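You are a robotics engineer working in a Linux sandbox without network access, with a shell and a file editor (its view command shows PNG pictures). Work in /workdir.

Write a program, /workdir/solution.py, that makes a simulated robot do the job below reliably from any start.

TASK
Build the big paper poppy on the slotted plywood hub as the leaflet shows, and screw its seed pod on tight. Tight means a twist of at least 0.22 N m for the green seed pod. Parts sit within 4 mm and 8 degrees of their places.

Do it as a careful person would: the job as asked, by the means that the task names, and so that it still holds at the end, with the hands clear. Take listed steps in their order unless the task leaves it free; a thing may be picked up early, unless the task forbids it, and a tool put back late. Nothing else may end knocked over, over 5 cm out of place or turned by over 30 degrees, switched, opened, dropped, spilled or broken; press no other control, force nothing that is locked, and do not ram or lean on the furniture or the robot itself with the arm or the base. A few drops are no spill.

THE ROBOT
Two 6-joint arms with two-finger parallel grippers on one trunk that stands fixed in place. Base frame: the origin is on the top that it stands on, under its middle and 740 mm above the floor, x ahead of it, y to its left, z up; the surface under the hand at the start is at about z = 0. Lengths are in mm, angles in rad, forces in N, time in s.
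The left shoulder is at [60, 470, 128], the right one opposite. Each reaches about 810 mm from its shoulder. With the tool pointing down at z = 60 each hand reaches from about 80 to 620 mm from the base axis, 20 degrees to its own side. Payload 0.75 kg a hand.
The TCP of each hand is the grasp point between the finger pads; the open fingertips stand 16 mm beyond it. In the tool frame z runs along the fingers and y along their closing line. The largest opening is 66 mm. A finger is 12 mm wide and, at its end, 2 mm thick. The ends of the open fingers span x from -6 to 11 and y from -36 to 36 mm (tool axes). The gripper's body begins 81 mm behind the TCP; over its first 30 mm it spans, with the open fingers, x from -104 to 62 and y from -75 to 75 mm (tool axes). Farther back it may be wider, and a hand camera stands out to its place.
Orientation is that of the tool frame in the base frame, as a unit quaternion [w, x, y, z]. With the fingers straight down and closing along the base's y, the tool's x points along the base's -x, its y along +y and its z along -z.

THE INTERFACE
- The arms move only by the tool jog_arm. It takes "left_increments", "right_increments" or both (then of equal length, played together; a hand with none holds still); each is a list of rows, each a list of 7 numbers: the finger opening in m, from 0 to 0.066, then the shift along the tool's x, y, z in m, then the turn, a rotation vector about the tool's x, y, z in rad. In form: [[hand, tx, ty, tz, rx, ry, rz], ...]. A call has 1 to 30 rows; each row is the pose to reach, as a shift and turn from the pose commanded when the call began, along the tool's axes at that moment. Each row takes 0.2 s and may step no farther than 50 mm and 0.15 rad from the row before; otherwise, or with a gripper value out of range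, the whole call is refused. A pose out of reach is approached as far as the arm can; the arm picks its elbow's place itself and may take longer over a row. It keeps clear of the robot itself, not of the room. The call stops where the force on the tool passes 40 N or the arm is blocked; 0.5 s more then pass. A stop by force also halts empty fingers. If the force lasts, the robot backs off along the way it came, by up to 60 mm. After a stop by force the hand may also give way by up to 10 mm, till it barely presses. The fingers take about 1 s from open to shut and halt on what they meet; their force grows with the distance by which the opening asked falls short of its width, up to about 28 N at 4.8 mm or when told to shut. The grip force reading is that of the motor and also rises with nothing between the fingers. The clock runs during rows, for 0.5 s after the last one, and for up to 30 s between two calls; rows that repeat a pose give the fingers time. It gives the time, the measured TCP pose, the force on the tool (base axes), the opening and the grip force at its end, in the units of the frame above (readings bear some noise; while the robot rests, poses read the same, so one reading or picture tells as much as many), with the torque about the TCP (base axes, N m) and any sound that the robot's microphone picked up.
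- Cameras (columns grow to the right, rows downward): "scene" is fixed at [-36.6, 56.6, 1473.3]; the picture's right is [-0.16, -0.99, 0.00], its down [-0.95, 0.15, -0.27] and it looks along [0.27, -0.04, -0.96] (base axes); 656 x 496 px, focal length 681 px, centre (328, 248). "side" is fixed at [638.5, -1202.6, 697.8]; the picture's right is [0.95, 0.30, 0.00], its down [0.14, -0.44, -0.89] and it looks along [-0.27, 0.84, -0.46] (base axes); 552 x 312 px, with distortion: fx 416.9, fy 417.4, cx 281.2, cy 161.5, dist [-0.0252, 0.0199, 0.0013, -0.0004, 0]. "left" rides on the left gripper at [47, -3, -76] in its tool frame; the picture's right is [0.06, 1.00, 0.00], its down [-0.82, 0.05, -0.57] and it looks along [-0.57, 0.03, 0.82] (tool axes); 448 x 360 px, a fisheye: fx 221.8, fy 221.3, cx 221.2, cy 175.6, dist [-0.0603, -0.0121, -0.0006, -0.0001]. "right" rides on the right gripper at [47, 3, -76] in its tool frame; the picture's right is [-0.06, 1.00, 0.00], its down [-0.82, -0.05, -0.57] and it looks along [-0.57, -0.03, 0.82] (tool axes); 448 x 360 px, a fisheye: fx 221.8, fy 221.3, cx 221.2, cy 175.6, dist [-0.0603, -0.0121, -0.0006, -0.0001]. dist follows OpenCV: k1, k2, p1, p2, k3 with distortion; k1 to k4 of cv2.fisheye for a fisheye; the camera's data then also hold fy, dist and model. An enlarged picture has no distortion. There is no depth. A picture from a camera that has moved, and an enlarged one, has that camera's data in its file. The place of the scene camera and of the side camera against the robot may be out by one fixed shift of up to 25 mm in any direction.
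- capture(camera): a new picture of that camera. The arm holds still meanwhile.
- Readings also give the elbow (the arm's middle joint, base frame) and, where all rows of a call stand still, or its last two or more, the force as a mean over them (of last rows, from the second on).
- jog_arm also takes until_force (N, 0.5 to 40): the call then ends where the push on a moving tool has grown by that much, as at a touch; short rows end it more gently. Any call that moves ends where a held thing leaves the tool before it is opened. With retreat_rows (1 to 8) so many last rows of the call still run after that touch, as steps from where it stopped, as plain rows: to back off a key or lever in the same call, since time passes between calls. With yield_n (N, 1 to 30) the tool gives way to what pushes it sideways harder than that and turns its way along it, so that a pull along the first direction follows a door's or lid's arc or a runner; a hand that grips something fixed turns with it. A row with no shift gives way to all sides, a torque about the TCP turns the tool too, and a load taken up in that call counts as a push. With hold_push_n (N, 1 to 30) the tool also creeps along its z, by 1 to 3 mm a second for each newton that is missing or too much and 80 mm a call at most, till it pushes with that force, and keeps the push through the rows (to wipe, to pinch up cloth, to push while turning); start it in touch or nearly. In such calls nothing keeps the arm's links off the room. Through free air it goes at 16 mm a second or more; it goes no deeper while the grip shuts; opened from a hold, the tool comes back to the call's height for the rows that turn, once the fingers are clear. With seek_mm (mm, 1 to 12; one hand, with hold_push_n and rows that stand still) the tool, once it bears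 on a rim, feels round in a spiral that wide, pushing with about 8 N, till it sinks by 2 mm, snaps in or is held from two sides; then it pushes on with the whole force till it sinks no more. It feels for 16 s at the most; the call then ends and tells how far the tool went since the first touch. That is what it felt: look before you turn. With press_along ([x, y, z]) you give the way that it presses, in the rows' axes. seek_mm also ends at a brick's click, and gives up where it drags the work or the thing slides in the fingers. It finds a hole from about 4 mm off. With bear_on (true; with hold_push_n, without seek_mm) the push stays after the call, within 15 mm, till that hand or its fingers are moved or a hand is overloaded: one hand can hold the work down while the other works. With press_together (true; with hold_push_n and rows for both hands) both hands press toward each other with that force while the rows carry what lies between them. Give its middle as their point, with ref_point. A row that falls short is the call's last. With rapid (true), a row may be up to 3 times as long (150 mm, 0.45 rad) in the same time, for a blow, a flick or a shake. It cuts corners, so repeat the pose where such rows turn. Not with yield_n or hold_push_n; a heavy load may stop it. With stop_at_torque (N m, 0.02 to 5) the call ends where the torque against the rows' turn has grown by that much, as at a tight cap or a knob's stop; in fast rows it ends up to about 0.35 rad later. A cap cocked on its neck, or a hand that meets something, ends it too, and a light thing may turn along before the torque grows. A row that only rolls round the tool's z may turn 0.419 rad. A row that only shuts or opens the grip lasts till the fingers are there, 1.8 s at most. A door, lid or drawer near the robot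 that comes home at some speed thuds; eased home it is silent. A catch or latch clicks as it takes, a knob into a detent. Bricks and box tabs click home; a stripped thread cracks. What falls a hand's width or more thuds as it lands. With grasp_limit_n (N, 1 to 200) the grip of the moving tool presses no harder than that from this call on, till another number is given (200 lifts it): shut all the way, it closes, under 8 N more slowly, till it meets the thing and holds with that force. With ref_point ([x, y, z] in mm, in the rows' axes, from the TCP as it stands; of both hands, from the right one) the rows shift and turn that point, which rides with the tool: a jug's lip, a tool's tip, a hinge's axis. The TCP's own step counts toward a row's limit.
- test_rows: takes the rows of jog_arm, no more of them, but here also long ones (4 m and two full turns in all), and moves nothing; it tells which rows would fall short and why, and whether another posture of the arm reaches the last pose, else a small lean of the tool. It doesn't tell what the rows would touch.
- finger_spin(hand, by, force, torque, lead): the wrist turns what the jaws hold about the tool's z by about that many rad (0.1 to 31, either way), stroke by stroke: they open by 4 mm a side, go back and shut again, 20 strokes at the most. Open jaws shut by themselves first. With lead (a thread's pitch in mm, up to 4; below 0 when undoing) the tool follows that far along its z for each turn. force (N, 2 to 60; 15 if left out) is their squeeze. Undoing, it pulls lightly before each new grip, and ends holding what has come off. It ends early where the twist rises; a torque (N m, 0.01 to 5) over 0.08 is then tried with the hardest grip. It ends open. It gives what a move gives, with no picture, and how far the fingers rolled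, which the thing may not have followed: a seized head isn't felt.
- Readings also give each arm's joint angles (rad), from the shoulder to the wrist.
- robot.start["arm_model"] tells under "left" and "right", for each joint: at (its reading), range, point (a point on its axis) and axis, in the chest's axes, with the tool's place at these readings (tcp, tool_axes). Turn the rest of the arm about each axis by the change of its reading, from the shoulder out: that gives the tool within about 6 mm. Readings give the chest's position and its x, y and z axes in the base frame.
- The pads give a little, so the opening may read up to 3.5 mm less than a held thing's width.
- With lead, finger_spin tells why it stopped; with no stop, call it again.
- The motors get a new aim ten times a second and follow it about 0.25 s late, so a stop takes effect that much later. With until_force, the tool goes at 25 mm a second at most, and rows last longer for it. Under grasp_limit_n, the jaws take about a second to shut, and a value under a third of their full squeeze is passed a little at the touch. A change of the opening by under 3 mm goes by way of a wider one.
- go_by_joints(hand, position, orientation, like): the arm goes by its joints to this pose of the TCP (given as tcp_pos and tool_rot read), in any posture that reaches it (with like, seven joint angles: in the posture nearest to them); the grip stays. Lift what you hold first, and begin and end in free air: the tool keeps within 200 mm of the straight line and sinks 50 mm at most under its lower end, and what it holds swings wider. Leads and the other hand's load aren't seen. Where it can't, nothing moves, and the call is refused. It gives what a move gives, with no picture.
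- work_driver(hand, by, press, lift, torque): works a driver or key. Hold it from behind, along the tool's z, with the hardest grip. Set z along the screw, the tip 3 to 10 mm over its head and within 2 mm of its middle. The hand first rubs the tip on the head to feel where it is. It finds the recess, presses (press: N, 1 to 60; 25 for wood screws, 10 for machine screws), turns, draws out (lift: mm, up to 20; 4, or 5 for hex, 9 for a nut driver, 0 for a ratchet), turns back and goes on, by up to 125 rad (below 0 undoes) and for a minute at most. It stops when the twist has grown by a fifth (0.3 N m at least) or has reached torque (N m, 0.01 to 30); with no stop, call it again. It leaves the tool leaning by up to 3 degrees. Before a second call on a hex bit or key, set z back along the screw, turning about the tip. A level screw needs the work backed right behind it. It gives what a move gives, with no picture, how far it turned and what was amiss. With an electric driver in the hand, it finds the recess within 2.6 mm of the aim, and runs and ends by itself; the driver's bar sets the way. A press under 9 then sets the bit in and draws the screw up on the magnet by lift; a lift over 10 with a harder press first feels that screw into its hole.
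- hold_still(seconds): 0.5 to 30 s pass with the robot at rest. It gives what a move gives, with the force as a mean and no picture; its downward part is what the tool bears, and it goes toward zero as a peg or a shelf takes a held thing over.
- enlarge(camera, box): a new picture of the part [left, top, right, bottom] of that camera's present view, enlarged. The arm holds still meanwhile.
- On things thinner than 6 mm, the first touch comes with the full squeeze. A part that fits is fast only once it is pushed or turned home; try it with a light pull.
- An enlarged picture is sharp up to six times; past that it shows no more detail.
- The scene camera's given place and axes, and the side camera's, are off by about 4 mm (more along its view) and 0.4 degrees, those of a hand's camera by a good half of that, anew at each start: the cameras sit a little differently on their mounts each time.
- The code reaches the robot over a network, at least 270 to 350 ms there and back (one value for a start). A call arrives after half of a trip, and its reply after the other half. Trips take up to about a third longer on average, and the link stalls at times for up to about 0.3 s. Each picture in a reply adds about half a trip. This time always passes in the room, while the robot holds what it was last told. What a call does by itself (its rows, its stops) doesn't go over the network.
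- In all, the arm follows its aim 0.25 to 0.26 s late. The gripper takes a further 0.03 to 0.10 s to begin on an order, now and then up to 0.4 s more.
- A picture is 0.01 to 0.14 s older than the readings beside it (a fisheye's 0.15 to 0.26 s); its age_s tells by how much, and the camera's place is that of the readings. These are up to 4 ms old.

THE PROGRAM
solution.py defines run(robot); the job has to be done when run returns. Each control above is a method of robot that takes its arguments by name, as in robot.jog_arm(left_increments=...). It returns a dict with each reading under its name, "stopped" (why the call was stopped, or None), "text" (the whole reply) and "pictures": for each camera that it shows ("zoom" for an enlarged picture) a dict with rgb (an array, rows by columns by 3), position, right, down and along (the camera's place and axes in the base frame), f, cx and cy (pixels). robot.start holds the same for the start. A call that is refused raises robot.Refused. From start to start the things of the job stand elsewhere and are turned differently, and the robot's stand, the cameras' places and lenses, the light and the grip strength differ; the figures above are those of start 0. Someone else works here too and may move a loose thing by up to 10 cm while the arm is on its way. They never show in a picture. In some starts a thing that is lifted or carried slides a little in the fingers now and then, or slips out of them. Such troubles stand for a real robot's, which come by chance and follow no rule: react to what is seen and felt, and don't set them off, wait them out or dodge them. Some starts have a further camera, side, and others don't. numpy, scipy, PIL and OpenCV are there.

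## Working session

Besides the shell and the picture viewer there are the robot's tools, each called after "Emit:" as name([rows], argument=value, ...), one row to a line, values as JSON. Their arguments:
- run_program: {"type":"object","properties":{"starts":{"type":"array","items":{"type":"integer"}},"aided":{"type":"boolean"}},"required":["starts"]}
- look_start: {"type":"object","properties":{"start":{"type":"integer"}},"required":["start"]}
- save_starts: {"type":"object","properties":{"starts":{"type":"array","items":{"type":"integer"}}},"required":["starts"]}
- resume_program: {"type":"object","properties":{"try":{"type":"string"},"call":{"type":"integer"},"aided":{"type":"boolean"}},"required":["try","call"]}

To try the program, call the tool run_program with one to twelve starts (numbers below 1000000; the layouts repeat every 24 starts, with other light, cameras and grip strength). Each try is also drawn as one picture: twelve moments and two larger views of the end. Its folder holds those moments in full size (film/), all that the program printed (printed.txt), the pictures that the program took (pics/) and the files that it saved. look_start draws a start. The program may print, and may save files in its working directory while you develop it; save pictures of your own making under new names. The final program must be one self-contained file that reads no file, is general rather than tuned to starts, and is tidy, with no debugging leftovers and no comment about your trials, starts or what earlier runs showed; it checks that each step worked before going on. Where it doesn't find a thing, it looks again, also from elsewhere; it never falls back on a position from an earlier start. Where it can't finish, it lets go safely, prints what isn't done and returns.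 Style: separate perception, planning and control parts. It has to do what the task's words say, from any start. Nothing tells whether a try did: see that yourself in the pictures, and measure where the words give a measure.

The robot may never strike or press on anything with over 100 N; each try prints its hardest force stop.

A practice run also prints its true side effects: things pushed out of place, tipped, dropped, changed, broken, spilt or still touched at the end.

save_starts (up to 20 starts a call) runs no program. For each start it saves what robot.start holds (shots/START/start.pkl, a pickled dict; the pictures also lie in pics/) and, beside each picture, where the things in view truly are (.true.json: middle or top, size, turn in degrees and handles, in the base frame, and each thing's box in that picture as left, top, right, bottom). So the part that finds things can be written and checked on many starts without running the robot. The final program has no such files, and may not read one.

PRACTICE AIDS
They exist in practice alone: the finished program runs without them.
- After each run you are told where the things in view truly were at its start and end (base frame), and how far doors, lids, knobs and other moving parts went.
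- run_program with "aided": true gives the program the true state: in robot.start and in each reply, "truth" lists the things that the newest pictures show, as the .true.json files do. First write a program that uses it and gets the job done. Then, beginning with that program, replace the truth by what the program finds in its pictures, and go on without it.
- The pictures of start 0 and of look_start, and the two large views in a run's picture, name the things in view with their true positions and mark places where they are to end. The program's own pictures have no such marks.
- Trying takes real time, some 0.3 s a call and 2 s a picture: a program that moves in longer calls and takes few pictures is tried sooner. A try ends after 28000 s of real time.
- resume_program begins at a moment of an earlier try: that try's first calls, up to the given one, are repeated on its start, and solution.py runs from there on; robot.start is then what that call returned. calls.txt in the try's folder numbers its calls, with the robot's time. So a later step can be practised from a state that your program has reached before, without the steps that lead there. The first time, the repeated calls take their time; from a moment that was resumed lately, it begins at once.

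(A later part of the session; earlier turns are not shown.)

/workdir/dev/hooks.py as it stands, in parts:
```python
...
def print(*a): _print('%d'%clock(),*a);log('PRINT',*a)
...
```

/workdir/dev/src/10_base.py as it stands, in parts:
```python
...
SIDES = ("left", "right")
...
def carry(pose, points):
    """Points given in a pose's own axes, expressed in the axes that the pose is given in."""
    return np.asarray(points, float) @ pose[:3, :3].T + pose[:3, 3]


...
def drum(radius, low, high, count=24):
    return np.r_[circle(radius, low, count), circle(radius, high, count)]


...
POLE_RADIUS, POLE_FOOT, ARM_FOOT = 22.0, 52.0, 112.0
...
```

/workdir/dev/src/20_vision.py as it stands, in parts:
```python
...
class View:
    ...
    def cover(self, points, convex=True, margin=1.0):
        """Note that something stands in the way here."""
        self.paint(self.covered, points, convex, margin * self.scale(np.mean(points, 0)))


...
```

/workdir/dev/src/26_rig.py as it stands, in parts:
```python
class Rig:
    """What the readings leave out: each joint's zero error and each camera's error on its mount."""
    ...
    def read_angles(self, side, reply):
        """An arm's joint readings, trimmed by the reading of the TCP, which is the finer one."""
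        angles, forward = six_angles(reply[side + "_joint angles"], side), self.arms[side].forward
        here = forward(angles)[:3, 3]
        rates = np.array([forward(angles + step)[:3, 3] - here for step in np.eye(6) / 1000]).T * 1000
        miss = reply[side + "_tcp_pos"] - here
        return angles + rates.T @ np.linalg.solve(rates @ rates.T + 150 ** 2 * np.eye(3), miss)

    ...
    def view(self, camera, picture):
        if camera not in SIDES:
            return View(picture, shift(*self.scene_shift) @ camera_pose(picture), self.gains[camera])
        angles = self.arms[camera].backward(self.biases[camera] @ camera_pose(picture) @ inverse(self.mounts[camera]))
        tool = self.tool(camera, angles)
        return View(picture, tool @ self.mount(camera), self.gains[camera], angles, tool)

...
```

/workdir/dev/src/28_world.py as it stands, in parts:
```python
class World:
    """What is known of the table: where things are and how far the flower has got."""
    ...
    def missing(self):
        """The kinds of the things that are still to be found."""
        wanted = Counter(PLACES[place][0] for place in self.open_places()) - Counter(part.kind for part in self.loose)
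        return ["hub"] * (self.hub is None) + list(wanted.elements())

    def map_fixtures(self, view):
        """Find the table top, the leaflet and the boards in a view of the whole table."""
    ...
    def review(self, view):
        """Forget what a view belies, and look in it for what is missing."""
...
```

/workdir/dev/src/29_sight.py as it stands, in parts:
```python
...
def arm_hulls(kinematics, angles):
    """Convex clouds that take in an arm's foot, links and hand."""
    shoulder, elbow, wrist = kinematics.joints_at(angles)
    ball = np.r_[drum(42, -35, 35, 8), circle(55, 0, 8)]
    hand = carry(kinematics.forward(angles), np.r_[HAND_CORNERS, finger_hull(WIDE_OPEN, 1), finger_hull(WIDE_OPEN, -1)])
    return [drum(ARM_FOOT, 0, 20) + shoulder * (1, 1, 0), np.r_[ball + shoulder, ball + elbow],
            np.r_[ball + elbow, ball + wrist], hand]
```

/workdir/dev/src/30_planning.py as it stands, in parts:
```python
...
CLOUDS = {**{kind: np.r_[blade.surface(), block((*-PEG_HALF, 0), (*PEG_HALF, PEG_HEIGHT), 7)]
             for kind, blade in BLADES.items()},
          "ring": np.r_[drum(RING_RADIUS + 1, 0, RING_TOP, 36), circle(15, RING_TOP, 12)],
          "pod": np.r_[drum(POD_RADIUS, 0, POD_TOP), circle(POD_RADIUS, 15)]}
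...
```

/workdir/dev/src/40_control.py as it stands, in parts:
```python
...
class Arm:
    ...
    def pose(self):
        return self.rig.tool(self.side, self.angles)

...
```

```bash
cd /workdir/dev; cat lib.py; cat src/50_job.py; python3 - <<'E'
import json
print(json.dumps(json.load(open('/workdir/shots/300/pics/000_scene.true.json')))[:2500])
E
```

```text
import glob
for _f in sorted(glob.glob('/workdir/dev/src/*.py'))+['/workdir/dev/dbg.py']:
    exec(compile(open(_f).read(),_f,'exec'))
import json
def restore(path):
    class Up(pickle.Unpickler):
        def persistent_load(s,n): return globals()[n]
    r=Up(open(path,'rb')).load()
    for w in r:
        w=getattr(w,'world',w)
        if isinstance(w,World) and not hasattr(w,'table'): w.table=w.LOW+w.PITCH*cv2.convexHull(cv2.findNonZero(w.ground.astype(np.uint8)))[:,0]
    return r
def load_pic(path):
    p=json.load(open(path[:-4]+'.json'));p['rgb']=np.array(Image.open(path).convert('RGB'));return p
def reglare(v):
    v.rgb=v.rgb.astype(np.float32);v.glare=0.975*max(np.percentile(v.rgb[...,0],99.5),205*v.glare/248)


# ======================================================================================
# The job
# ======================================================================================

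NAMES = {"large": "large petal", "small": "small petal", "ring": "stamen ring", "pod": "seed pod", "hub": "hub"}

DEGENERATE = (ValueError, IndexError, cv2.error)  # what a picture with nothing to go on may raise in a fit

# The heights above its seat at which a part meets the rim, has surely gone in and is home, and the force for that.
Entry = namedtuple("Entry", "rim inside home force")
ENTRIES = {"large": Entry(16.0, 12.5, 2.0, 10), "small": Entry(16.0, 12.5, 2.0, 10),
           "ring": Entry(22.0, 18.5, 2.0, 4), "pod": Entry(10.0, 9.0, 9.0, 4)}


class Builder:
    """Looks, plans one move, makes it and checks it, until the poppy is built."""

    CALIBRATION_VIEWS = ((0.0, 0.5, 120), (1.3, 0.3, 150), (-1.3, 0.15, 110), (2.5, 0.2, 110))  # roll, lean, reach
    LOOKOUTS = ((130, 150), (330, 150), (230, 420), (480, 380), (250, 580), (30, 250))
    HALF_STROKE, POD_OPENING = 2.75, 48.0
    SEATING_TWIST, LEAST_TWIST, AMPLE_TWIST = 0.16, 0.25, 0.30  # N m; the job asks for 0.22

    def __init__(self, robot):
        self.robot, self.rig, self.world = robot, Rig(robot.start), World()
        self.planner, self.eyes = Planner(self.rig, self.world), Eyes(robot, self.rig)
        self.arms = {side: Arm(robot, self.rig, side) for side in SIDES}
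        self.calibrated, self.tight = False, False
        self.twists, self.idle_twists = [], [0.1]  # what the pod bore in each round; the readings while it ran free
        self.move, self.grip = None, None  # the move under way, and its part's pose in the tool's axes while held
        self.taken_at = None  # the tool's pose when it took that part

    # ---- getting about

    def travel(self, arm, angles):
        """Take a free route to a posture, with the other arm out of the way."""
        for other in self.arms.values():
            if other is not arm and angles is not PARKED[arm.side]:
                self.park(other)
        load = self.move.part if arm.keeps_hold() else None
        opening = arm.gap if load else max(arm.gap, arm.opening)
        width = arm.gap if load else min(arm.gap, arm.opening)
        arm.follow(self.planner.route(arm.side, arm.angles, angles, width, opening, load, self.grip))

    def hover(self, arm, tool, height=HOVER):
        opening = arm.gap if arm.keeps_hold() else max(arm.gap, arm.opening)
        self.travel(arm, self.planner.off_foot(arm.side, shift(z=height) @ tool, opening))

    def nearest_arm(self, part):
        return min(self.arms.values(), key=lambda arm: self.planner.span(arm.side, part.pose))

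    def park(self, arm):
        if abs(arm.angles[0] - PARKED[arm.side][0]) > 0.1:
            self.travel(arm, PARKED[arm.side])
            arm.resync()

    def go_and_look(self, arm, point, reach, roll=0.0, lean=0.0):
        angles = self.planner.viewpoint(arm.side, point, reach, roll, lean)
        if angles is None:
            raise Setback("there is no clear view")
        arm.opening = WIDE_OPEN
        self.travel(arm, angles)

    # ---- looking

    def scene_view(self):
        for arm in self.arms.values():
            self.park(arm)
        view = self.eyes.whole("scene")
        for arm in self.arms.values():
            for hull in arm_hulls(arm.kin, arm.angles):
                view.cover(hull)
        view.cover(drum(POLE_FOOT, 0, 50))
        return view

    def survey(self):
        """Bring the world up to date from the scene camera, and hunt with the hands' cameras for what it misses."""
        view = self.scene_view()
        if not self.calibrated:
            self.world.hub, self.world.loose = None, []
        if not self.calibrated or any(has_moved(view, board_figure(board.half), board.pose)
                                      for board in self.world.boards):
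            self.world.map_fixtures(view)
        self.world.review(view)
        if self.world.missing() and self.world.hub and self.calibrated:
            self.world.review(self.eyes.close_up("scene", self.world.hub.pose[:3, 3], FLOWER_RADIUS + 30))
        for (x, y), (side, sign) in itertools.product(self.LOOKOUTS, zip(SIDES, (1, -1))):
            if not self.world.missing() or (self.world.hub and not self.calibrated):
                return
            self.go_and_look(self.arms[side], np.array([x, sign * y, 0.0]), 260)
            self.world.review(self.eyes.from_hand(self.arms[side]))
        if self.world.hub is None:
            raise Setback("the hub is nowhere to be seen")

    def calibrate(self):
        """Look at the hub from several sides with each hand, and find the rig's errors from that."""
        world, seen_in_scene = self.world, self.world.hub.pose
        self.rig.sightings = []
        for arm in self.arms.values():
            for roll, lean, reach in self.CALIBRATION_VIEWS:
                top = carry(world.hub.pose, (0, 0, HUB_TOP))
                self.go_and_look(arm, top, reach, roll, lean)
                view = self.eyes.from_hand(arm, top, 110)
                fit = sight_flower(view, world, 60, (0.1, 0.1, 0.1, 10, 10, 15))
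                if fit:
                    self.rig.add_sighting(arm.side, view, fit)
            if sum(sighting[0] == arm.side for sighting in self.rig.sightings) < 3:
                raise Setback("the hub isn't where it was")
            world.hub.pose, misfit = self.rig.calibrate(world.hub.pose)
            if misfit > 8:
                raise Setback("the views of the hub disagree")
        if has_moved(self.scene_view(), world.figure(world.hub), seen_in_scene):
            raise Setback("the hub was moved while it was being measured")
        self.rig.scene_shift += world.hub.pose[:3, 3] - seen_in_scene[:3, 3]
        world.map_fixtures(self.scene_view())
        world.loose, self.calibrated = [], True

    def find_flower(self, arm, roll=0.0):
        """Go and take a close look at the flower; gives the view."""
        top = carry(self.world.hub.pose, (0, 0, HUB_TOP))
        self.go_and_look(arm, top, 150, roll)
        view = self.eyes.from_hand(arm, top, 130)
        self.measure_flower(view, 40)
        return view

    def measure_flower(self, view, reach):
        """Update the hub's pose from a view; if it isn't within reach, it is sought farther off and off the table."""
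        doubt = (0.004, 0.004, 0.05, 4, 4, 2)
        fit = sight_flower(view, self.world, reach, doubt) or sight_flower(view, self.world, 50, doubt)
        if fit is None or fit.share < 0.8:
            free = sight_propped(view, self.world)
            fit = free if free.count > 40 and free.share > 0.1 + (fit.share if fit else 0.6) else fit
        if fit is None:
            raise Setback("the hub isn't where it was")
        self.world.hub.pose = fit.pose if is_propped(fit.pose) else frame(rot_z(heading(fit.pose)), fit.pose[:3, 3])

    def inspect(self, arm, part, roll=0.0):
        """Take a close look at a part."""
        if part.kind == "hub":
            self.find_flower(arm, roll)
            return
        middle = carry(part.pose, CLOUDS[part.kind].mean(0) * (0.8, 1, 1))
        best = None
        for reach, turn, radius in ((135, 0.0, 110 if part.kind in BLADES else 70), (190, -1.2, 200), (135, 1.2, 110)):
            self.go_and_look(arm, middle, reach, roll + np.copysign(1, roll) * turn)
            fit = sight_loose(self.eyes.from_hand(arm, middle, radius), self.world, part)
            if fit and (best is None or fit.share > best.share):
                best, part.pose = fit, fit.pose
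                middle = carry(part.pose, CLOUDS[part.kind].mean(0) * (0.8, 1, 1))
            if best and best.share > 0.75:
                break
        if best is None:
            self.world.forget(part)
            self.world.phantoms.append(part)
            raise Setback(f"a {NAMES[part.kind]} isn't where it was")

    def measure_grip(self, arm):
        """See how the held part sits in the fingers; tells whether it could be made out."""
        kind = self.move.part.kind
        looks = [((35, 0, 30), 75, True), ((4, 0, 14), 42, False)] if kind in BLADES else [((0, 0, 14), 42, True)]
        for point, radius, roughly in looks:
            view = self.eyes.from_hand(arm, carry(arm.pose @ self.grip, point), radius)
            grip = sight_held(view, kind, self.grip, roughly)
            if grip is None:
                return not roughly
            self.grip = grip
        return True

    # ---- picking up and putting down

    def pick_up(self, arm, part, grasp):
        petal = part.kind in BLADES
        arm.opening = WIDE_OPEN if petal else grasp.opening
        self.hover(arm, part.pose @ grasp.tool)
        if part.kind == "hub":
            self.measure_flower(self.eyes.from_hand(arm, part.pose[:3, 3], 100), 6)
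        else:
            view = self.eyes.from_hand(arm, carry(part.pose, (25, 0, 25) if petal else (0, 0, 8)), 70 if petal else 48)
            doubt = (0.04, 0.04, 0.03, 2, 2, 2) if petal else (LEVEL, LEVEL, LEVEL, 2, 2, 1.5)
            fit = refine(view, resting_outline(part.kind, part.pose), part.pose, doubt, 3)
            if fit.share < 0.75:
                anew = sight_loose(view, self.world, part)
                fit = anew if anew and anew.share > fit.share + 0.05 else fit
            change = difference(part.pose, fit.pose) if petal else np.r_[0, 0, 0, fit.pose[:3, 3] - part.pose[:3, 3]]
            part.pose = fit.pose if petal else frame(part.pose[:3, :3], fit.pose[:3, 3])
            if fit.share < 0.6 or np.linalg.norm(change[:3]) > 12 * DEG or np.linalg.norm(change[3:]) > 15:
                raise Setback(f"the {NAMES[part.kind]} has moved")
        tool, clear = part.pose @ grasp.tool, 18.0
        if part.kind in ("ring", "pod"):
            clear = carry(part.pose, CLOUDS[part.kind])[:, 2].max() + 5 - carry(tool, (PAD_X, 0, FINGER_TIP))[2]
        arm.opening = grasp.opening
        if arm.kin.foot_room(self.rig.angles_for(arm.side, tool), arm.gap) < 25:
            arm.grip(grasp.opening)
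        self.come_down(arm, tool, clear, (PAD_X, 0, 12))
        if not arm.seize(grasp.width):
            raise Setback(f"the fingers missed the {NAMES[part.kind]}")
        grip = inverse(arm.pose) @ part.pose
        grip[1, 3] -= carry(grip, carry(grasp.tool, (PAD_X, 0, 12)))[1]
        self.grip, self.taken_at = squared(grip) if petal else grip, arm.pose
        aside = self.planner.way_out(part)
        if aside.any():
            arm.glide(shift(*aside + 3 * UP) @ arm.pose, 3)
        arm.rise(HOVER, 8)

    def come_down(self, arm, tool, clear, point):
        """Line a point of the tool up at a clear height above a pose, and sink onto that pose."""
        arm.glide(shift(z=clear + 12) @ tool)
        arm.close_in(shift(z=clear) @ tool, point, 1.1)
        arm.sink(arm.pose[2, 3] - tool[2, 3], 5)
        if arm.pose[2, 3] - tool[2, 3] > 6:
            raise Setback("the fingers have landed on something")

    def let_go(self, arm):
        part, pose = self.move.part, arm.pose @ self.grip
        arm.grip(self.move.grasp.opening)
        part.pose, self.grip = pose, None
        arm.rise(HOVER + 5, 8)

    def put_down(self, arm):
        self.hover(arm, self.move.goal @ inverse(self.grip))
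        if self.move.part.kind != "hub" and self.measure_grip(arm) and not self.planner.onward(self.move, self.grip):
            self.move = self.planner.giving_up(self.move, self.grip, self.taken_at)
            self.hover(arm, self.move.goal @ inverse(self.grip))
        tool = self.move.goal @ inverse(self.grip)
        arm.glide(shift(z=22) @ tool)
        arm.close_in(shift(z=11) @ tool, (0, 0, 0), 3.0, 2)
        arm.sink(arm.pose[2, 3] - tool[2, 3] + 1.5)
        self.let_go(arm)
        self.move.part.pose = self.move.goal
        self.planner.shifts[self.move.part.kind] += 1

    def turn_over(self, arm):
        """Let the held part go so that it comes to rest the right way up; it then has to be found anew."""
        tool = self.move.goal @ inverse(self.grip)
        self.hover(arm, tool)
        arm.glide(shift(z=3) @ tool, 8)
        self.let_go(arm)
        self.world.forget(self.move.part)

    def tip_out(self, arm):
        """Hold the flower on edge and roll it right round, so that what lies in it slides off; then set it back."""
        tool = self.move.goal @ inverse(self.grip)
        upright, tipped = (self.rig.angles_for(arm.side, pose)[:5] for pose in (frame(DOWN, tool[:3, 3]), tool))
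        end = np.copysign(self.HALF_STROKE, arm.angles[5])
        self.travel(arm, np.r_[upright, end])
        arm.follow([np.r_[tipped, end], np.r_[tipped, -end], np.r_[tipped, end], np.r_[upright, end]])
        self.move = self.move._replace(goal=self.move.part.pose)
        self.world.loose = [part for part in self.world.loose if part not in self.planner.fallen()]
        self.put_down(arm)

    def push(self, arm):
        """Push a lying petal toward the move's goal, and see that it has gone along."""
        part, grasp, start = self.move.part, self.move.grasp, self.move.part.pose
        arm.grip(grasp.opening)
        self.hover(arm, start @ grasp.tool)
        self.come_down(arm, start @ grasp.tool, 24, (PAD_X, 0, FINGER_TIP))
        arm.glide(self.move.goal @ grasp.tool, 4)
        arm.rise(HOVER, 8)
        part.pose = self.move.goal
        self.inspect(arm, part)
        tip = BLADES[part.kind].tip
        if np.linalg.norm(carry(part.pose, tip) - carry(start, tip)) < 12:
            raise Setback(f"the {NAMES[part.kind]} hasn't followed the push")

    # ---- fitting

    def seat_pose(self):
        """The held part's pose when it is home; ring and pod keep the turn that was planned."""
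        kind, pose = PLACES[self.move.place]
        seat = self.world.hub.pose @ pose
        return seat if kind in BLADES else frame(self.move.goal[:3, :3], seat[:3, 3])

    def offset(self, arm):
        """Where the held part is, seen from its seat."""
        return (inverse(self.seat_pose()) @ arm.pose @ self.grip)[:3, 3]

    def measure_seat(self, arm):
        """Measure the hub past the held part; gives the part's offset from its seat."""
        between = (carry(self.world.hub.pose, (0, 0, HUB_TOP)) + (arm.pose @ self.grip)[:3, 3]) / 2
< truncated lines 297-328 >
...           arm.close_in(shift(z=height) @ self.seat_pose() @ inverse(self.grip), self.grip[:3, 3], 0.6)
            if np.linalg.norm(self.measure_seat(arm)[:2]) < within:
                return
        raise Setback(f"the {NAMES[self.move.part.kind]} can't be lined up")

    def fit_in(self, arm):
        """Lower the held part into its slot or onto the stud, and press it home."""
        kind = self.move.part.kind
        entry = ENTRIES[kind]
        for _ in range(3):
            self.approach(arm)
            self.line_up(arm, entry.rim + 4)
            arm.sink(self.offset(arm)[2] - entry.rim + 8)
            if self.offset(arm)[2] > entry.inside:
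                arm.seek(4, 8)
            if self.offset(arm)[2] <= entry.inside:
                break
            arm.rise(24, 6)
        else:
            raise Setback(f"the {NAMES[kind]} won't go in")
        if kind != "pod":
            with contextlib.suppress(Setback):
                arm.glide(shift(z=-self.offset(arm)[2]) @ arm.pose, 3, learn=False)
                for _ in range(4):
                    before = self.offset(arm)[2]
                    arm.bear_down(entry.force)
                    if before - self.offset(arm)[2] < 0.5 and self.offset(arm)[2] < entry.home:
                        break
        self.let_go(arm)

    def press_home(self, arm, pose):
        """Press on a peg's head with the shut fingertips."""
        tool = self.move.goal @ self.move.grasp.tool
        self.hover(arm, tool, HOVER + 5)
        tool = frame(tool[:3, :3], carry(pose, (0, 0, PEG_HEIGHT))) @ shift(-PAD_X, 0, -FINGER_TIP)
        arm.grip(0)
        self.come_down(arm, shift(z=1) @ tool, 6, (PAD_X, 0, FINGER_TIP))
        for _ in range(4):
            arm.bear_down(18)
        arm.rise(HOVER - 10, 8)
        arm.grip(self.move.grasp.opening)

    def confirm(self, arm):
        """See that the move's part sits in its place, and only then count it as fitted.

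        A part that the hand has just set in is seen from where the hand is; any other look is from the side.
        """
        world, move, part, place = self.world, self.move, self.move.part, self.move.place
        world.fitted.add(place)
        world.loose.remove(part)
        seen, middle = None, carry(world.hub.pose @ PLACES[place][1], (0, 0, 20))
        roll = self.rig.angles_for(arm.side, move.goal @ move.grasp.tool)[5]
        for turn in (0, 1.2, 0.8, 1.6) if move.action == "fit" else (1.2, 0.8, 1.6):
            with contextlib.suppress(Setback):
                if seen is not None and part.kind in BLADES:
                    self.press_home(arm, seen)
                if turn:
                    self.go_and_look(arm, middle, 130, roll - np.copysign(turn, roll))
                seen, view = None, self.eyes.from_hand(arm, middle, 85)
                self.measure_flower(view, 6)
                seen = sight_fitted(view, world, place)
                if seen is not None and is_home(place, inverse(world.hub.pose) @ seen):
                    return
        world.fitted.remove(place)
        (world.phantoms if seen is None else world.loose).append(part if seen is None else Part(part.kind, seen))
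        raise Setback(f"the {NAMES[part.kind]} doesn't sit right")

    # ---- screwing

    def measure_pod(self, arm, height):
        """Measure the flower, and how far the pod stands above its seat."""
        view = self.eyes.from_hand(arm, carry(self.world.hub.pose, (0, 0, 45)), 54)
        self.measure_flower(view, 6)
        pose = sight_fitted(view, self.world, "pod", height)
        if pose is None:
            raise Setback("the seed pod isn't on the stud")
        return carry(inverse(self.world.hub.pose @ PLACES["pod"][1]), pose[:3, 3])[2]

    def over_pod(self, arm, height):
        """The tool's pose with the pod on its roll axis and the wrist wound back."""
        pod = carry(self.world.hub.pose @ PLACES["pod"][1], (0, 0, height))
        angles = self.rig.angles_for(arm.side, frame(DOWN, pod + (FINGER_TIP + 13) * UP))
        angles[5] = -self.HALF_STROKE
        return self.rig.tool(arm.side, angles)

    def stroke(self, arm, height):
        """Turn the pod on by one stroke, bearing on it so that the hub stays put; tells whether it came to a stop."""
        if not arm.seize(2 * POD_RADIUS - 2):
            raise Setback("the fingers missed the seed pod")
        arm.bear_down(6 if height > POD_TRAVEL - 2 else 12)
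        rate = 0.4 if height > 2.6 else 0.1
        stopped = any(arm.roll(self.HALF_STROKE, rate, THREAD_PITCH, stop_at_torque=self.SEATING_TWIST)
                      for _ in range(2))
        self.idle_twists += [abs(arm.moment[2])] * (not stopped)
        arm.relax()
        return stopped

    def tighten(self, arm):
        """Twist the seated pod, bearing on it harder each time that the hub gives way first; gives what it bore."""
        borne = 0.0
        for force in (12, 14, 16, 18, 21, 24):
            arm.bear_down(force)
            arm.roll(0.16, 0.03)
            twist = abs(arm.moment[2]) - np.percentile(self.idle_twists, 75)
            tips = carry(inverse(self.world.hub.pose @ PLACES["pod"][1]), carry(arm.pose, (0, 0, FINGER_TIP)))
            if tips[2] < 2 or not arm.keeps_hold():
                break
            borne = max(borne, twist)
            if borne >= self.AMPLE_TWIST:
                break
        arm.relax()
        return borne

    def screw(self):
        """Turn the pod down stroke by stroke until it is seated; tighten it twice at least, as the stack settles."""
        arm = self.nearest_arm(self.world.hub)
        self.find_flower(arm)
        arm.opening = self.POD_OPENING
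        self.hover(arm, self.over_pod(arm, POD_TRAVEL))
        heights = [self.measure_pod(arm, POD_TRAVEL / 2)]
        self.come_down(arm, self.over_pod(arm, heights[0]), POD_TOP - 4, (0, 0, 8))
        for _ in range(32):
            arm.close_in(self.over_pod(arm, heights[-1]), (0, 0, 8), 0.8, 4)
            stopped = self.stroke(arm, heights[-1])
            if stopped and heights[-1] < 3 and arm.angles[5] < self.HALF_STROKE - 0.7:
                self.twists.append(self.tighten(arm))
            if stopped and heights[-1] >= 3:
                arm.roll(-self.HALF_STROKE - arm.angles[5], 0.3, THREAD_PITCH)
                arm.relax()
            arm.grip(self.POD_OPENING)
            arm.roll(-self.HALF_STROKE - arm.angles[5])
            arm.relax()
            heights.append(self.measure_pod(arm, heights[-1]))
            idling = len(heights) > 4 and heights[-1] > POD_TRAVEL - 1.5
            enough = max(self.twists, default=0.0) >= self.LEAST_TWIST
            ample = sum(twist >= self.AMPLE_TWIST for twist in self.twists) >= 2
            if idling or ample or len(self.twists) >= (10 if enough else 20):
                break
        arm.rise(HOVER + 10, 8)
        self.tight = enough and heights[-1] < 2
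        if idling:
            self.world.fitted.remove("pod")
            self.world.loose.append(Part("pod", self.world.hub.pose @ PLACES["pod"][1] @ shift(z=heights[-1])))
        if not self.tight:
            raise Setback("the seed pod won't screw down")

    # ---- the whole

    def is_allowed(self, move):
        """Near an arm's own foot, ask the robot whether it allows a move's grasp with some margin."""
        arm, tool, opening = self.arms[move.side], move.part.pose @ move.grasp.tool, move.grasp.opening
        margin = Planner.DARING[-1] - self.planner.daring
        ways = (HOVER * UP, 0 * UP, -margin * unit(arm.kin.outward(tool[:3, 3]) + 0.6 * UP))
        above, there, nearer = (self.rig.angles_for(arm.side, shift(*way) @ tool) for way in ways)
        if arm.kin.foot_room(there, opening) > 70:
            return True
        arm.grip(opening)
        if arm.may_pass(self.planner.route(arm.side, arm.angles, above, opening, opening) + [there, nearer]):
            return True
        arm.kin.refused.append((there, self.planner.daring))
        return False

    def settle_move(self):
        """Plan, look closely at what the plan rests on, and plan again, until the move's part has been seen."""
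        inspected = []
        while True:
            placed_by_luck = [part for part in self.world.loose if self.world.place_of(part) is not None]
            doubtful = [part for part in self.planner.touching_flower() if part not in inspected]
            if placed_by_luck:
                return self.planner.adopting(placed_by_luck[0])
            move = self.move = None if doubtful else self.planner.next_move()
            if move is None:
                doubtful += [part for part in self.world.due() if part not in inspected]
                if not doubtful:
                    raise Setback("no arm can get on from here")
                self.inspect(self.nearest_arm(doubtful[0]), doubtful[0])
                inspected.append(doubtful[0])
            elif move.part not in inspected:
                roll = self.rig.angles_for(move.side, move.part.pose @ move.grasp.tool)[5]
                self.inspect(self.arms[move.side], move.part, roll)
                inspected.append(move.part)
            elif self.is_allowed(move):
                return move

    def make_move(self):
        move = self.move = self.settle_move()
        arm = self.arms[move.side]
        if move.action == "push":
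            self.push(arm)
        elif move.action != "adopt":
            self.pick_up(arm, move.part, move.grasp)
            {"fit": self.fit_in, "shift": self.put_down, "turn": self.turn_over, "tip": self.tip_out}[move.action](arm)
        if move.place is not None:
            self.confirm(arm)
        self.move, self.world.phantoms = None, []

    def recover(self):
        """After a setback: set down what is still in the hand, and get the hands clear."""
        move = self.move
        if move is not None:
            self.planner.failures.update([move.part, move.place, (move.side, id(move.grasp.tool))])
        if self.grip is not None:
            arm = self.arms[move.side]
            with contextlib.suppress(Setback):
                if arm.keeps_hold():
                    arm.rise(20, 6)
                    self.move = self.planner.giving_up(move, self.grip, self.taken_at)
                    self.put_down(arm)
            if self.grip is not None:
                arm.holding = None
                if arm.gap > 3:
                    arm.touch_down(arm.pose[2, 3] - 25)
                self.world.forget(move.part)
        self.move, self.grip = None, None
        for arm in self.arms.values():
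            low = arm.pose[2, 3] < 120
            with contextlib.suppress(Setback):
                if low or arm.opening == 0:
                    arm.grip(min(arm.gap + 16, WIDE_OPEN))
            with contextlib.suppress(Setback):
                if low:
                    arm.rise(HOVER, 8)

    def step(self):
        self.survey()
        if not self.calibrated:
            self.calibrate()
        elif self.world.open_places():
            self.make_move()
        else:
            self.screw()

    def build(self):
        for arm in self.arms.values():
            arm.resync()
        self.world.map_fixtures(self.rig.view("scene", self.robot.start["pictures"]["scene"]))
        self.work()

    def work(self):
        patience = Counter({stage: 20 for stage in range(len(PLACES) + 1)})  # steps left for each stage of the flower
        while not self.tight and patience[len(self.world.fitted)] > 0:
            patience[len(self.world.fitted)] -= 1
            try:
                self.step()
            except (Setback, self.robot.Refused, *DEGENERATE) as setback:
                print(f"Setback: {setback}.")
                patience[len(self.world.fitted)] -= 1
                self.recover()
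        for arm in self.arms.values():
            with contextlib.suppress(Setback):
                self.park(arm)

    def report(self):
        left_out = Counter(NAMES[PLACES[place][0]] for place in self.world.open_places())
        undone = [f"{count} x {name} not fitted" for name, count in left_out.items()]
        undone += ["the seed pod is not screwed tight"] * (not self.tight)
        if undone:
            return "Not done: " + ", ".join(undone) + "."
        return f"The poppy is built, and its seed pod has borne a twist of {max(self.twists):.2f} N m."


def run(robot):
    builder = Builder(robot)
    builder.build()
    print(builder.report())
{"time_s": 0.0, "things": [{"name": "slotted plywood hub", "centre": [361.0, 194.0, 30.0], "size": [136.0, 136.0, 60.0], "yaw": -8.0, "tilt": 0, "foot_top_z": [0.0, 60.0], "box": [274, 231, 335, 290]}, {"name": "large red petal", "centre": [224.0, 593.0, 8.0], "size": [117.0, 142.0, 57.0], "yaw": 175.0, "tilt": 22, "foot_top_z": [-40.0, 57.0], "box": [131, 368, 193, 429]}, {"name": "large red petal", "centre": [431.0, 527.0, 10.0], "size": [117.0, 142.0, 57.0], "yaw": -9.0, "tilt": 25, "foot_top_z": [-53.0, 74.0], "box": [118, 269, 178, 327]}, {"name": "large red petal", "centre": [252.0, 377.0, 36.0], "size": [117.0, 142.0, 57.0], "yaw": 91.0, "tilt": 5, "foot_top_z": [2.0, 70.0], "box": [219, 309, 277, 365]}, {"name": "large red petal", "centre": [424.0, 381.0, 36.0], "size": [117.0, 142.0, 57.0], "yaw": 91.0, "tilt": 5, "foot_top_z": [2.0, 70.0], "box": [185, 242, 240, 298]}, {"name": "small orange petal", "centre": [136.0, 152.0, 9.0], "size": [97.0, 104.0, 89.0], "yaw": 80.0, "tilt": 41, "foot_top_z": [-57.0, 74.0], "box": [340, 318, 399, 366]}, {"name": "small orange petal", "centre": [541.0, -219.0, 9.0], "size":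 [97.0, 104.0, 89.0], "yaw": 50.0, "tilt": 41, "foot_top_z": [-57.0, 74.0], "box": [398, 101, 450, 140]}, {"name": "small orange petal", "centre": [218.0, -273.0, 9.0], "size": [97.0, 104.0, 89.0], "yaw": 23.0, "tilt": 41, "foot_top_z": [-57.0, 74.0], "box": [486, 194, 540, 244]}, {"name": "small orange petal", "centre": [180.0, -25.0, 9.0], "size": [97.0, 104.0, 89.0], "yaw": 160.0, "tilt": 41, "foot_top_z": [-57.0, 74.0], "box": [409, 258, 458, 312]}, {"name": "black stamen ring", "centre": [227.0, 248.0, 6.0], "size": [58.0, 58.0, 12.0], "yaw": 84.0, "tilt": 0, "foot_top_z": [0.0, 12.0], "box": [297, 310, 323, 336]}, {"name": "green seed pod", "centre": [199.0, -170.0, 15.0], "size": [34.0, 34.0, 30.0], "yaw": -73.0, "tilt": 0, "foot_top_z": [0.0, 30.0], "box": [473, 241, 489, 258]}, {"name": "small petal board", "centre": [354.0, -104.0, 14.0], "size": [178.0, 188.0, 27.0], "yaw": -90.0, "tilt": 0, "foot_top_z": [0.0, 27.0], "box": [368, 175, 475, 259]}, {"name": "large petal board", "centre": [338.0, 398.0, 14.0], "size": [196.0, 222.0, 27.0], "yaw": -89.0, "tilt": 0, "foot_top_z": [0.0, 27.0], "box": [170, 250, 289, 375]}, {"name": "leaflet", "centre": [666.0, 190.0, 133.0], "size": [420.0, 193.0, 265.0], "yaw": -90.0, "tilt": 0, "foot_top_z": [0.0, 265.0], "box": [130, 33, 345, 224]}]}
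```

```bash
cd /workdir/dev; cat src/28_world.py; cat src/26_rig.py | head -80
```

```text
class World:
    """What is known of the table: where things are and how far the flower has got."""

    LOW, HIGH, PITCH = np.array([-120.0, -800.0]), np.array([780.0, 800.0]), 2.0

    def __init__(self):
        self.hub, self.fitted, self.loose = None, set(), []
        self.leaflet, self.boards = None, []
        self.phantoms = []  # parts that seemed to be there from afar, and weren't on a closer look
        self.ground, self.table = None, None  # a map of where things may be put, and the table top's outline

    def open_places(self, kind=None):
        return [place for place, (belongs, _) in PLACES.items() if place not in self.fitted and kind in (None, belongs)]

    def due(self):
        """The loose parts of the kind that the leaflet asks for next."""
        return [part for part in self.loose if part.kind == PLACES[self.open_places()[0]][0]]

    def place_of(self, part):
        """The open place that a part counted as loose has in fact gone into, if any."""
        for place in self.open_places(part.kind) * (part in self.due()):
            seat = self.hub.pose @ RESTING[place][1]
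            turn = np.linalg.norm(difference(seat, part.pose)[:3]) if part.kind in BLADES else tilt(part.pose)
            x, y, z = carry(inverse(seat), part.pose[:3, 3])
            if turn < 7 * DEG and np.hypot(x, y) < 4 and z < 12:
                return place
        return None

    def missing(self):
        """The kinds of the things that are still to be found."""
        wanted = Counter(PLACES[place][0] for place in self.open_places()) - Counter(part.kind for part in self.loose)
        return ["hub"] * (self.hub is None) + list(wanted.elements())

    def map_fixtures(self, view):
        """Find the table top, the leaflet and the boards in a view of the whole table."""
        chart = Chart(view, self.LOW, self.HIGH, 0.0, self.PITCH)
        self.ground = cv2.morphologyEx((chart.material == TABLE).astype(np.uint8), cv2.MORPH_OPEN, np.ones((3, 3))) > 0
        self.table = self.LOW + self.PITCH * cv2.convexHull(cv2.findNonZero(self.ground.astype(np.uint8)))[:, 0]
        coarse = Chart(view, self.LOW, self.HIGH, 0.0, 2 * self.PITCH)
        leaflet = search_leaflet(coarse)
        self.leaflet = leaflet.pose if leaflet.score > 0.3 else None
        self.boards = search_boards(self.table_only(coarse))

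    def edge_gap(self, point):
        """How far a point is from the table's edge."""
        return cv2.pointPolygonTest(self.table.astype(np.float32), tuple(map(float, point)), True)

    def table_only(self, chart):
        """The chart without the leaflet's drawings and without what lies beyond the table's edges."""
        table = [Patch(np.c_[self.table, np.zeros(len(self.table))], "table", True)]
        chart = chart.without(~chart.region(table, np.eye(4), 5))
        return chart if self.leaflet is None else chart.less([Patch(leaflet_face(), "card", True)], self.leaflet, 8)

    def unexplained(self, chart, save=None):
        """The chart without the leaflet and without all known parts save one."""
        chart = self.table_only(chart)
        for part in [self.hub] * (self.hub is not None) + self.loose:
            if part is not save:
                chart = chart.less(self.figure(part), part.pose)
        return chart

    def figure(self, part):
        return flower_figure(self.fitted) if part.kind == "hub" else FIGURES[part.kind]

    def off_boards(self, chart):
        """The chart without the boards' wood, which looks like the hub's."""
        for board in self.boards:
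            region = chart.region(board_figure(board.half), board.pose, 5)
            chart = chart.without(region & np.isin(chart.material, (PALE, BROWN, BURNT)))
        return chart

    def review(self, view):
        """Forget what a view belies, and look in it for what is missing."""
        chart = self.table_only(Chart(view, self.LOW, self.HIGH, 10.0, self.PITCH))
        for part in [self.hub] * (self.hub is not None) + self.loose:
            match = chart.match(self.figure(part), part.pose, 16)
            if match.clash > 0.22:
                self.forget(part)
            elif match.score > 0.5 and distance(match.pose, part.pose) > 12:
                part.pose = match.pose
        if self.hub is None:
            self.hub = self.spot_hub(self.unexplained(chart))
        if self.hub is not None:
            self.review_slots(chart)
        if set(BLADES) & set(self.missing()):
            for kind, match in search_petals(self.unexplained(chart)):
                self.take_in(kind, self.supported(kind, match.pose))
        for kind in {"ring", "pod"} & set(self.missing()):
            self.take_in(kind, self.spot_round(chart, kind, (330, 0), 700))
        for part in [self.hub] * (self.hub is not None) + self.loose:
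            self.ground |= chart.region(self.figure(part), part.pose, 12)
        self.ground |= chart.material == TABLE

    def review_slots(self, chart):
        """Strike off fitted petals that aren't there, and take in missing ones that seem to stand in a slot."""
        for slot in range(len(SLOTS)):
            kind, seat = RESTING[slot]
            match = chart.match(FIGURES[kind], self.hub.pose @ seat, 16 if slot in self.fitted else 6)
            if match.clash > 0.5:
                self.fitted.discard(slot)
            elif match.score > 0.6 and slot not in self.fitted:
                self.take_in(kind, self.hub.pose @ seat)

    def take_in(self, kind, pose):
        """Count a find as a loose part if one of its kind is missing, and if it isn't known to be a phantom."""
        others = [part for part in self.phantoms + self.loose if part.kind == kind]
        if pose is not None and kind in self.missing() and all(distance(part.pose, pose) > 20 for part in others):
            self.loose.append(Part(kind, pose))

    def spot_hub(self, chart):
        """The hub with its rough pose, on the table or else on a board; or None."""
        for ground, least in ((self.off_boards(chart), 0.35), (chart, 0.62)):
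            match = search_flower(ground, self.fitted, (330, 0), 700)
            if match.score > least:
                return Part("hub", match.pose)
        return None

    def spot_round(self, chart, kind, point, reach, save=None):
        """The rough pose of the ring or the pod, on the table or else fallen into the flower; or None."""
        match = search_round(self.unexplained(chart, save), kind, point, reach)
        if match.score > 0.5:
            return match.pose
        if self.hub is None:
            return None
        if kind == "ring":
            flower = chart.region([Patch(circle(FLOWER_RADIUS, BOSS_TOP), "table", True)], self.hub.pose, 5)
            cells = anther_cells(chart.without(~flower))
            if cells is not None:
                return shift(*chart.point(cells.mean(0), BOSS_TOP + RING_TOP)[:2], BOSS_TOP)
        match = chart.match(FIGURES[kind], shift(z=BOSS_TOP) @ self.hub.pose, FLOWER_RADIUS - 30)
        return match.pose if match.score > (0.15 if kind == "pod" else 0.5) else None

    def forget(self, part):
        if part is self.hub:
            self.hub = None
        elif part in self.loose:
            self.loose.remove(part)

    def supported(self, kind, pose):
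        """A petal's rough pose, made upright in a slot or a socket and lying anywhere else."""
        for slot in self.open_places(kind) * (self.hub is not None):
            seat = self.hub.pose @ RESTING[slot][1]
            if distance(seat, pose) < 20 and abs(wrap(heading(pose) - heading(seat))) < 0.15:
                return seat
        for board in self.boards:
            square = abs(wrap(heading(pose) - heading(board.pose), np.pi / 2)) < 0.15
            for socket in board.sockets():
                if square and np.linalg.norm((socket - pose[:3, 3])[:2]) < 22:
                    return frame(rot_z(heading(pose)) @ rot_y(SOCKET_PITCH), socket)
        return BLADES[kind].laid(pose)


class Rig:
    """What the readings leave out: each joint's zero error and each camera's error on its mount."""

    JOINT_DOUBT = np.array([1.5, 1.0, 1.0, 3.0, 2.0, 4.0]) * DEG
    MOUNT_DOUBT = np.array([0.25 * DEG] * 3 + [2.2, 2.2, 4.0])
    SIGHT_DOUBT = np.array([0.15 * DEG] * 3 + [0.4] * 3)
    CAMERA_AT = {"left": (47, -3, -76), "right": (47, 3, -76)}  # in the tool's axes

    def __init__(self, start):
        chest = np.array(start["chest position"], float)
        self.arms = {side: Kinematics(start["arm_model"][side], chest) for side in SIDES}
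        self.biases, self.mounts = {}, {}  # a bias takes a picture's given place to that of the tool's readings
        for side in SIDES:
            tool, camera = self.arms[side].forward(self.read_angles(side, start)), camera_pose(start["pictures"][side])
            self.biases[side] = shift(*carry(tool, self.CAMERA_AT[side]) - camera[:3, 3])
            self.mounts[side] = inverse(tool) @ self.biases[side] @ camera
        self.joint_errors = {side: np.zeros(6) for side in SIDES}
        self.mount_errors = {side: np.zeros(6) for side in SIDES}
        self.scene_shift = np.zeros(3)
        self.gains = {camera: white_balance(picture) for camera, picture in start["pictures"].items()}
        self.sightings, self.fingertips = [], {}
        for side in SIDES:
            self.sight_fingertips(side, start["pictures"][side], start[side + "_opening"])

    def sight_fingertips(self, side, picture, opening):
        """Find a camera's error on its mount from where the fingertips are in its picture."""
        view = View(picture, self.mounts[side], self.gains[side])
        doubt = [0.2 * DEG] * 3 + [4, 3, 5]
        fit = align(view, fingertip_outline(opening), np.eye(4), doubt, (8, 6, 4, 3, 2, 1, 0.5, 0.5))
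        if fit.share > 0.8:
            self.fingertips[side] = inverse(view.pose) @ fit.pose
            self.mount_errors[side] = difference(self.mounts[side], inverse(self.fingertips[side]))

    def read_angles(self, side, reply):
        """An arm's joint readings, trimmed by the reading of the TCP, which is the finer one."""
        angles, forward = six_angles(reply[side + "_joint angles"], side), self.arms[side].forward
        here = forward(angles)[:3, 3]
        rates = np.array([forward(angles + step)[:3, 3] - here for step in np.eye(6) / 1000]).T * 1000
        miss = reply[side + "_tcp_pos"] - here
        return angles + rates.T @ np.linalg.solve(rates @ rates.T + 150 ** 2 * np.eye(3), miss)

    def tool(self, side, angles):
        """Where the tool truly is when the joints read these angles."""
        return self.arms[side].forward(angles + self.joint_errors[side])

    def angles_for(self, side, pose):
        """What the joints read when the tool is truly at this pose."""
        return self.arms[side].backward(pose) - self.joint_errors[side]

    def mount(self, side):
        return self.mounts[side] @ nudge(self.mount_errors[side])

    def view(self, camera, picture):
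        if camera not in SIDES:
            return View(picture, shift(*self.scene_shift) @ camera_pose(picture), self.gains[camera])
        angles = self.arms[camera].backward(self.biases[camera] @ camera_pose(picture) @ inverse(self.mounts[camera]))
        tool = self.tool(camera, angles)
        return View(picture, tool @ self.mount(camera), self.gains[camera], angles, tool)

    def add_sighting(self, side, view, fit):
        doubt = np.sqrt(4 * np.diag(np.linalg.inv(fit.firmness)) + self.SIGHT_DOUBT ** 2)
        self.sightings.append((side, view.angles, inverse(view.pose) @ fit.pose, doubt))

    def calibrate(self, hub):
        """Fit the errors so that all sightings show one hub that lies flat on the table.

        Gives its pose, and the worst misfit as a multiple of what is to be expected.
        """
        def adopt(values):
            for side, block_of_values in zip(SIDES, values[:24].reshape(2, 12)):
                self.joint_errors[side] = block_of_values[:6] * self.JOINT_DOUBT
                self.mount_errors[side] = block_of_values[6:] * self.MOUNT_DOUBT
            return frame(rot_z(heading(hub) + values[26] * DEG), (*(hub[:2, 3] + values[24:26]), 0))

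        def misfit(values):
            pose = adopt(values)
            return np.concatenate([values[:24], values[24:] / 50] + [
                difference(pose, self.tool(side, angles) @ self.mount(side) @ seen) / doubt
```

```bash
cd /workdir/dev; export OMP_NUM_THREADS=1; cat > t_first3.py <<'E'
import sys,glob
exec(open('/workdir/dev/lib.py').read())
cv2.setNumThreads(1)
K={'large red petal':'large','small orange petal':'small','black stamen ring':'ring','green seed pod':'pod','slotted plywood hub':'hub'}
for n in range(300+int(sys.argv[1]),320,2):
    start=pickle.load(open(f'../shots/{n}/start.pkl','rb'));tr=json.load(open(f'../shots/{n}/pics/000_scene.true.json'))['things']
    rig=Rig(start);w=World();v=rig.view('scene',start['pictures']['scene'])
    for s in SIDES:
        for hull in arm_hulls(rig.arms[s],rig.read_angles(s,start)): v.cover(hull)
    v.cover(drum(POLE_FOOT,0,50))
    w.map_fixtures(v);w.review(v)
    out=[]
    for q in [w.hub]*(w.hub is not None)+w.loose:
        c=carry(q.pose,CLOUDS[q.kind].mean(0)) if q.kind!='hub' else q.pose[:3,3]
        d=min([np.hypot(*(np.array(t['centre'][:2])-c[:2])) for t in tr if K.get(t['name'])==q.kind] or [999])
        if d>55: out.append((q.kind,int(d),c[:2].round().tolist()))
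    print(n,'missing',w.missing(),'false',out,'boards',len(w.boards),'leaflet',w.leaflet is not None,flush=True)
E
(timeout 200 python3 t_first3.py 0 > /tmp/a0.txt 2>&1 & timeout 200 python3 t_first3.py 1 > /tmp/a1.txt 2>&1; wait); sort /tmp/a0.txt /tmp/a1.txt
```

```text
300 missing ['large'] false [] boards 1 leaflet True
301 missing ['large', 'small'] false [] boards 1 leaflet True
302 missing ['large', 'large', 'large', 'small'] false [] boards 2 leaflet True
303 missing ['large', 'large', 'small'] false [] boards 2 leaflet True
304 missing ['large', 'small'] false [] boards 2 leaflet True
305 missing ['large', 'large'] false [] boards 1 leaflet True
306 missing ['large', 'ring', 'pod'] false [] boards 2 leaflet True
307 missing ['large', 'large'] false [('small', 344, [756.0, 29.0])] boards 2 leaflet True
308 missing ['small'] false [] boards 2 leaflet True
309 missing ['large', 'small', 'small'] false [] boards 1 leaflet True
310 missing ['large'] false [] boards 0 leaflet True
311 missing ['large', 'small'] false [('hub', 670, [702.0, -428.0])] boards 2 leaflet True
312 missing ['large'] false [] boards 1 leaflet True
313 missing ['small'] false [] boards 1 leaflet True
314 missing ['large', 'large', 'large', 'pod'] false [] boards 1 leaflet True
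315 missing ['large'] false [] boards 2 leaflet True
316 missing ['large', 'pod'] false [] boards 2 leaflet True
317 missing ['large', 'large', 'small', 'small'] false [('hub', 651, [708.0, -632.0])] boards 2 leaflet True
318 missing ['large', 'large', 'large', 'small', 'small', 'small'] false [('hub', 588, [714.0, -570.0])] boards 2 leaflet True
319 missing ['large', 'small', 'small', 'pod'] false [] boards 1 leaflet True
```

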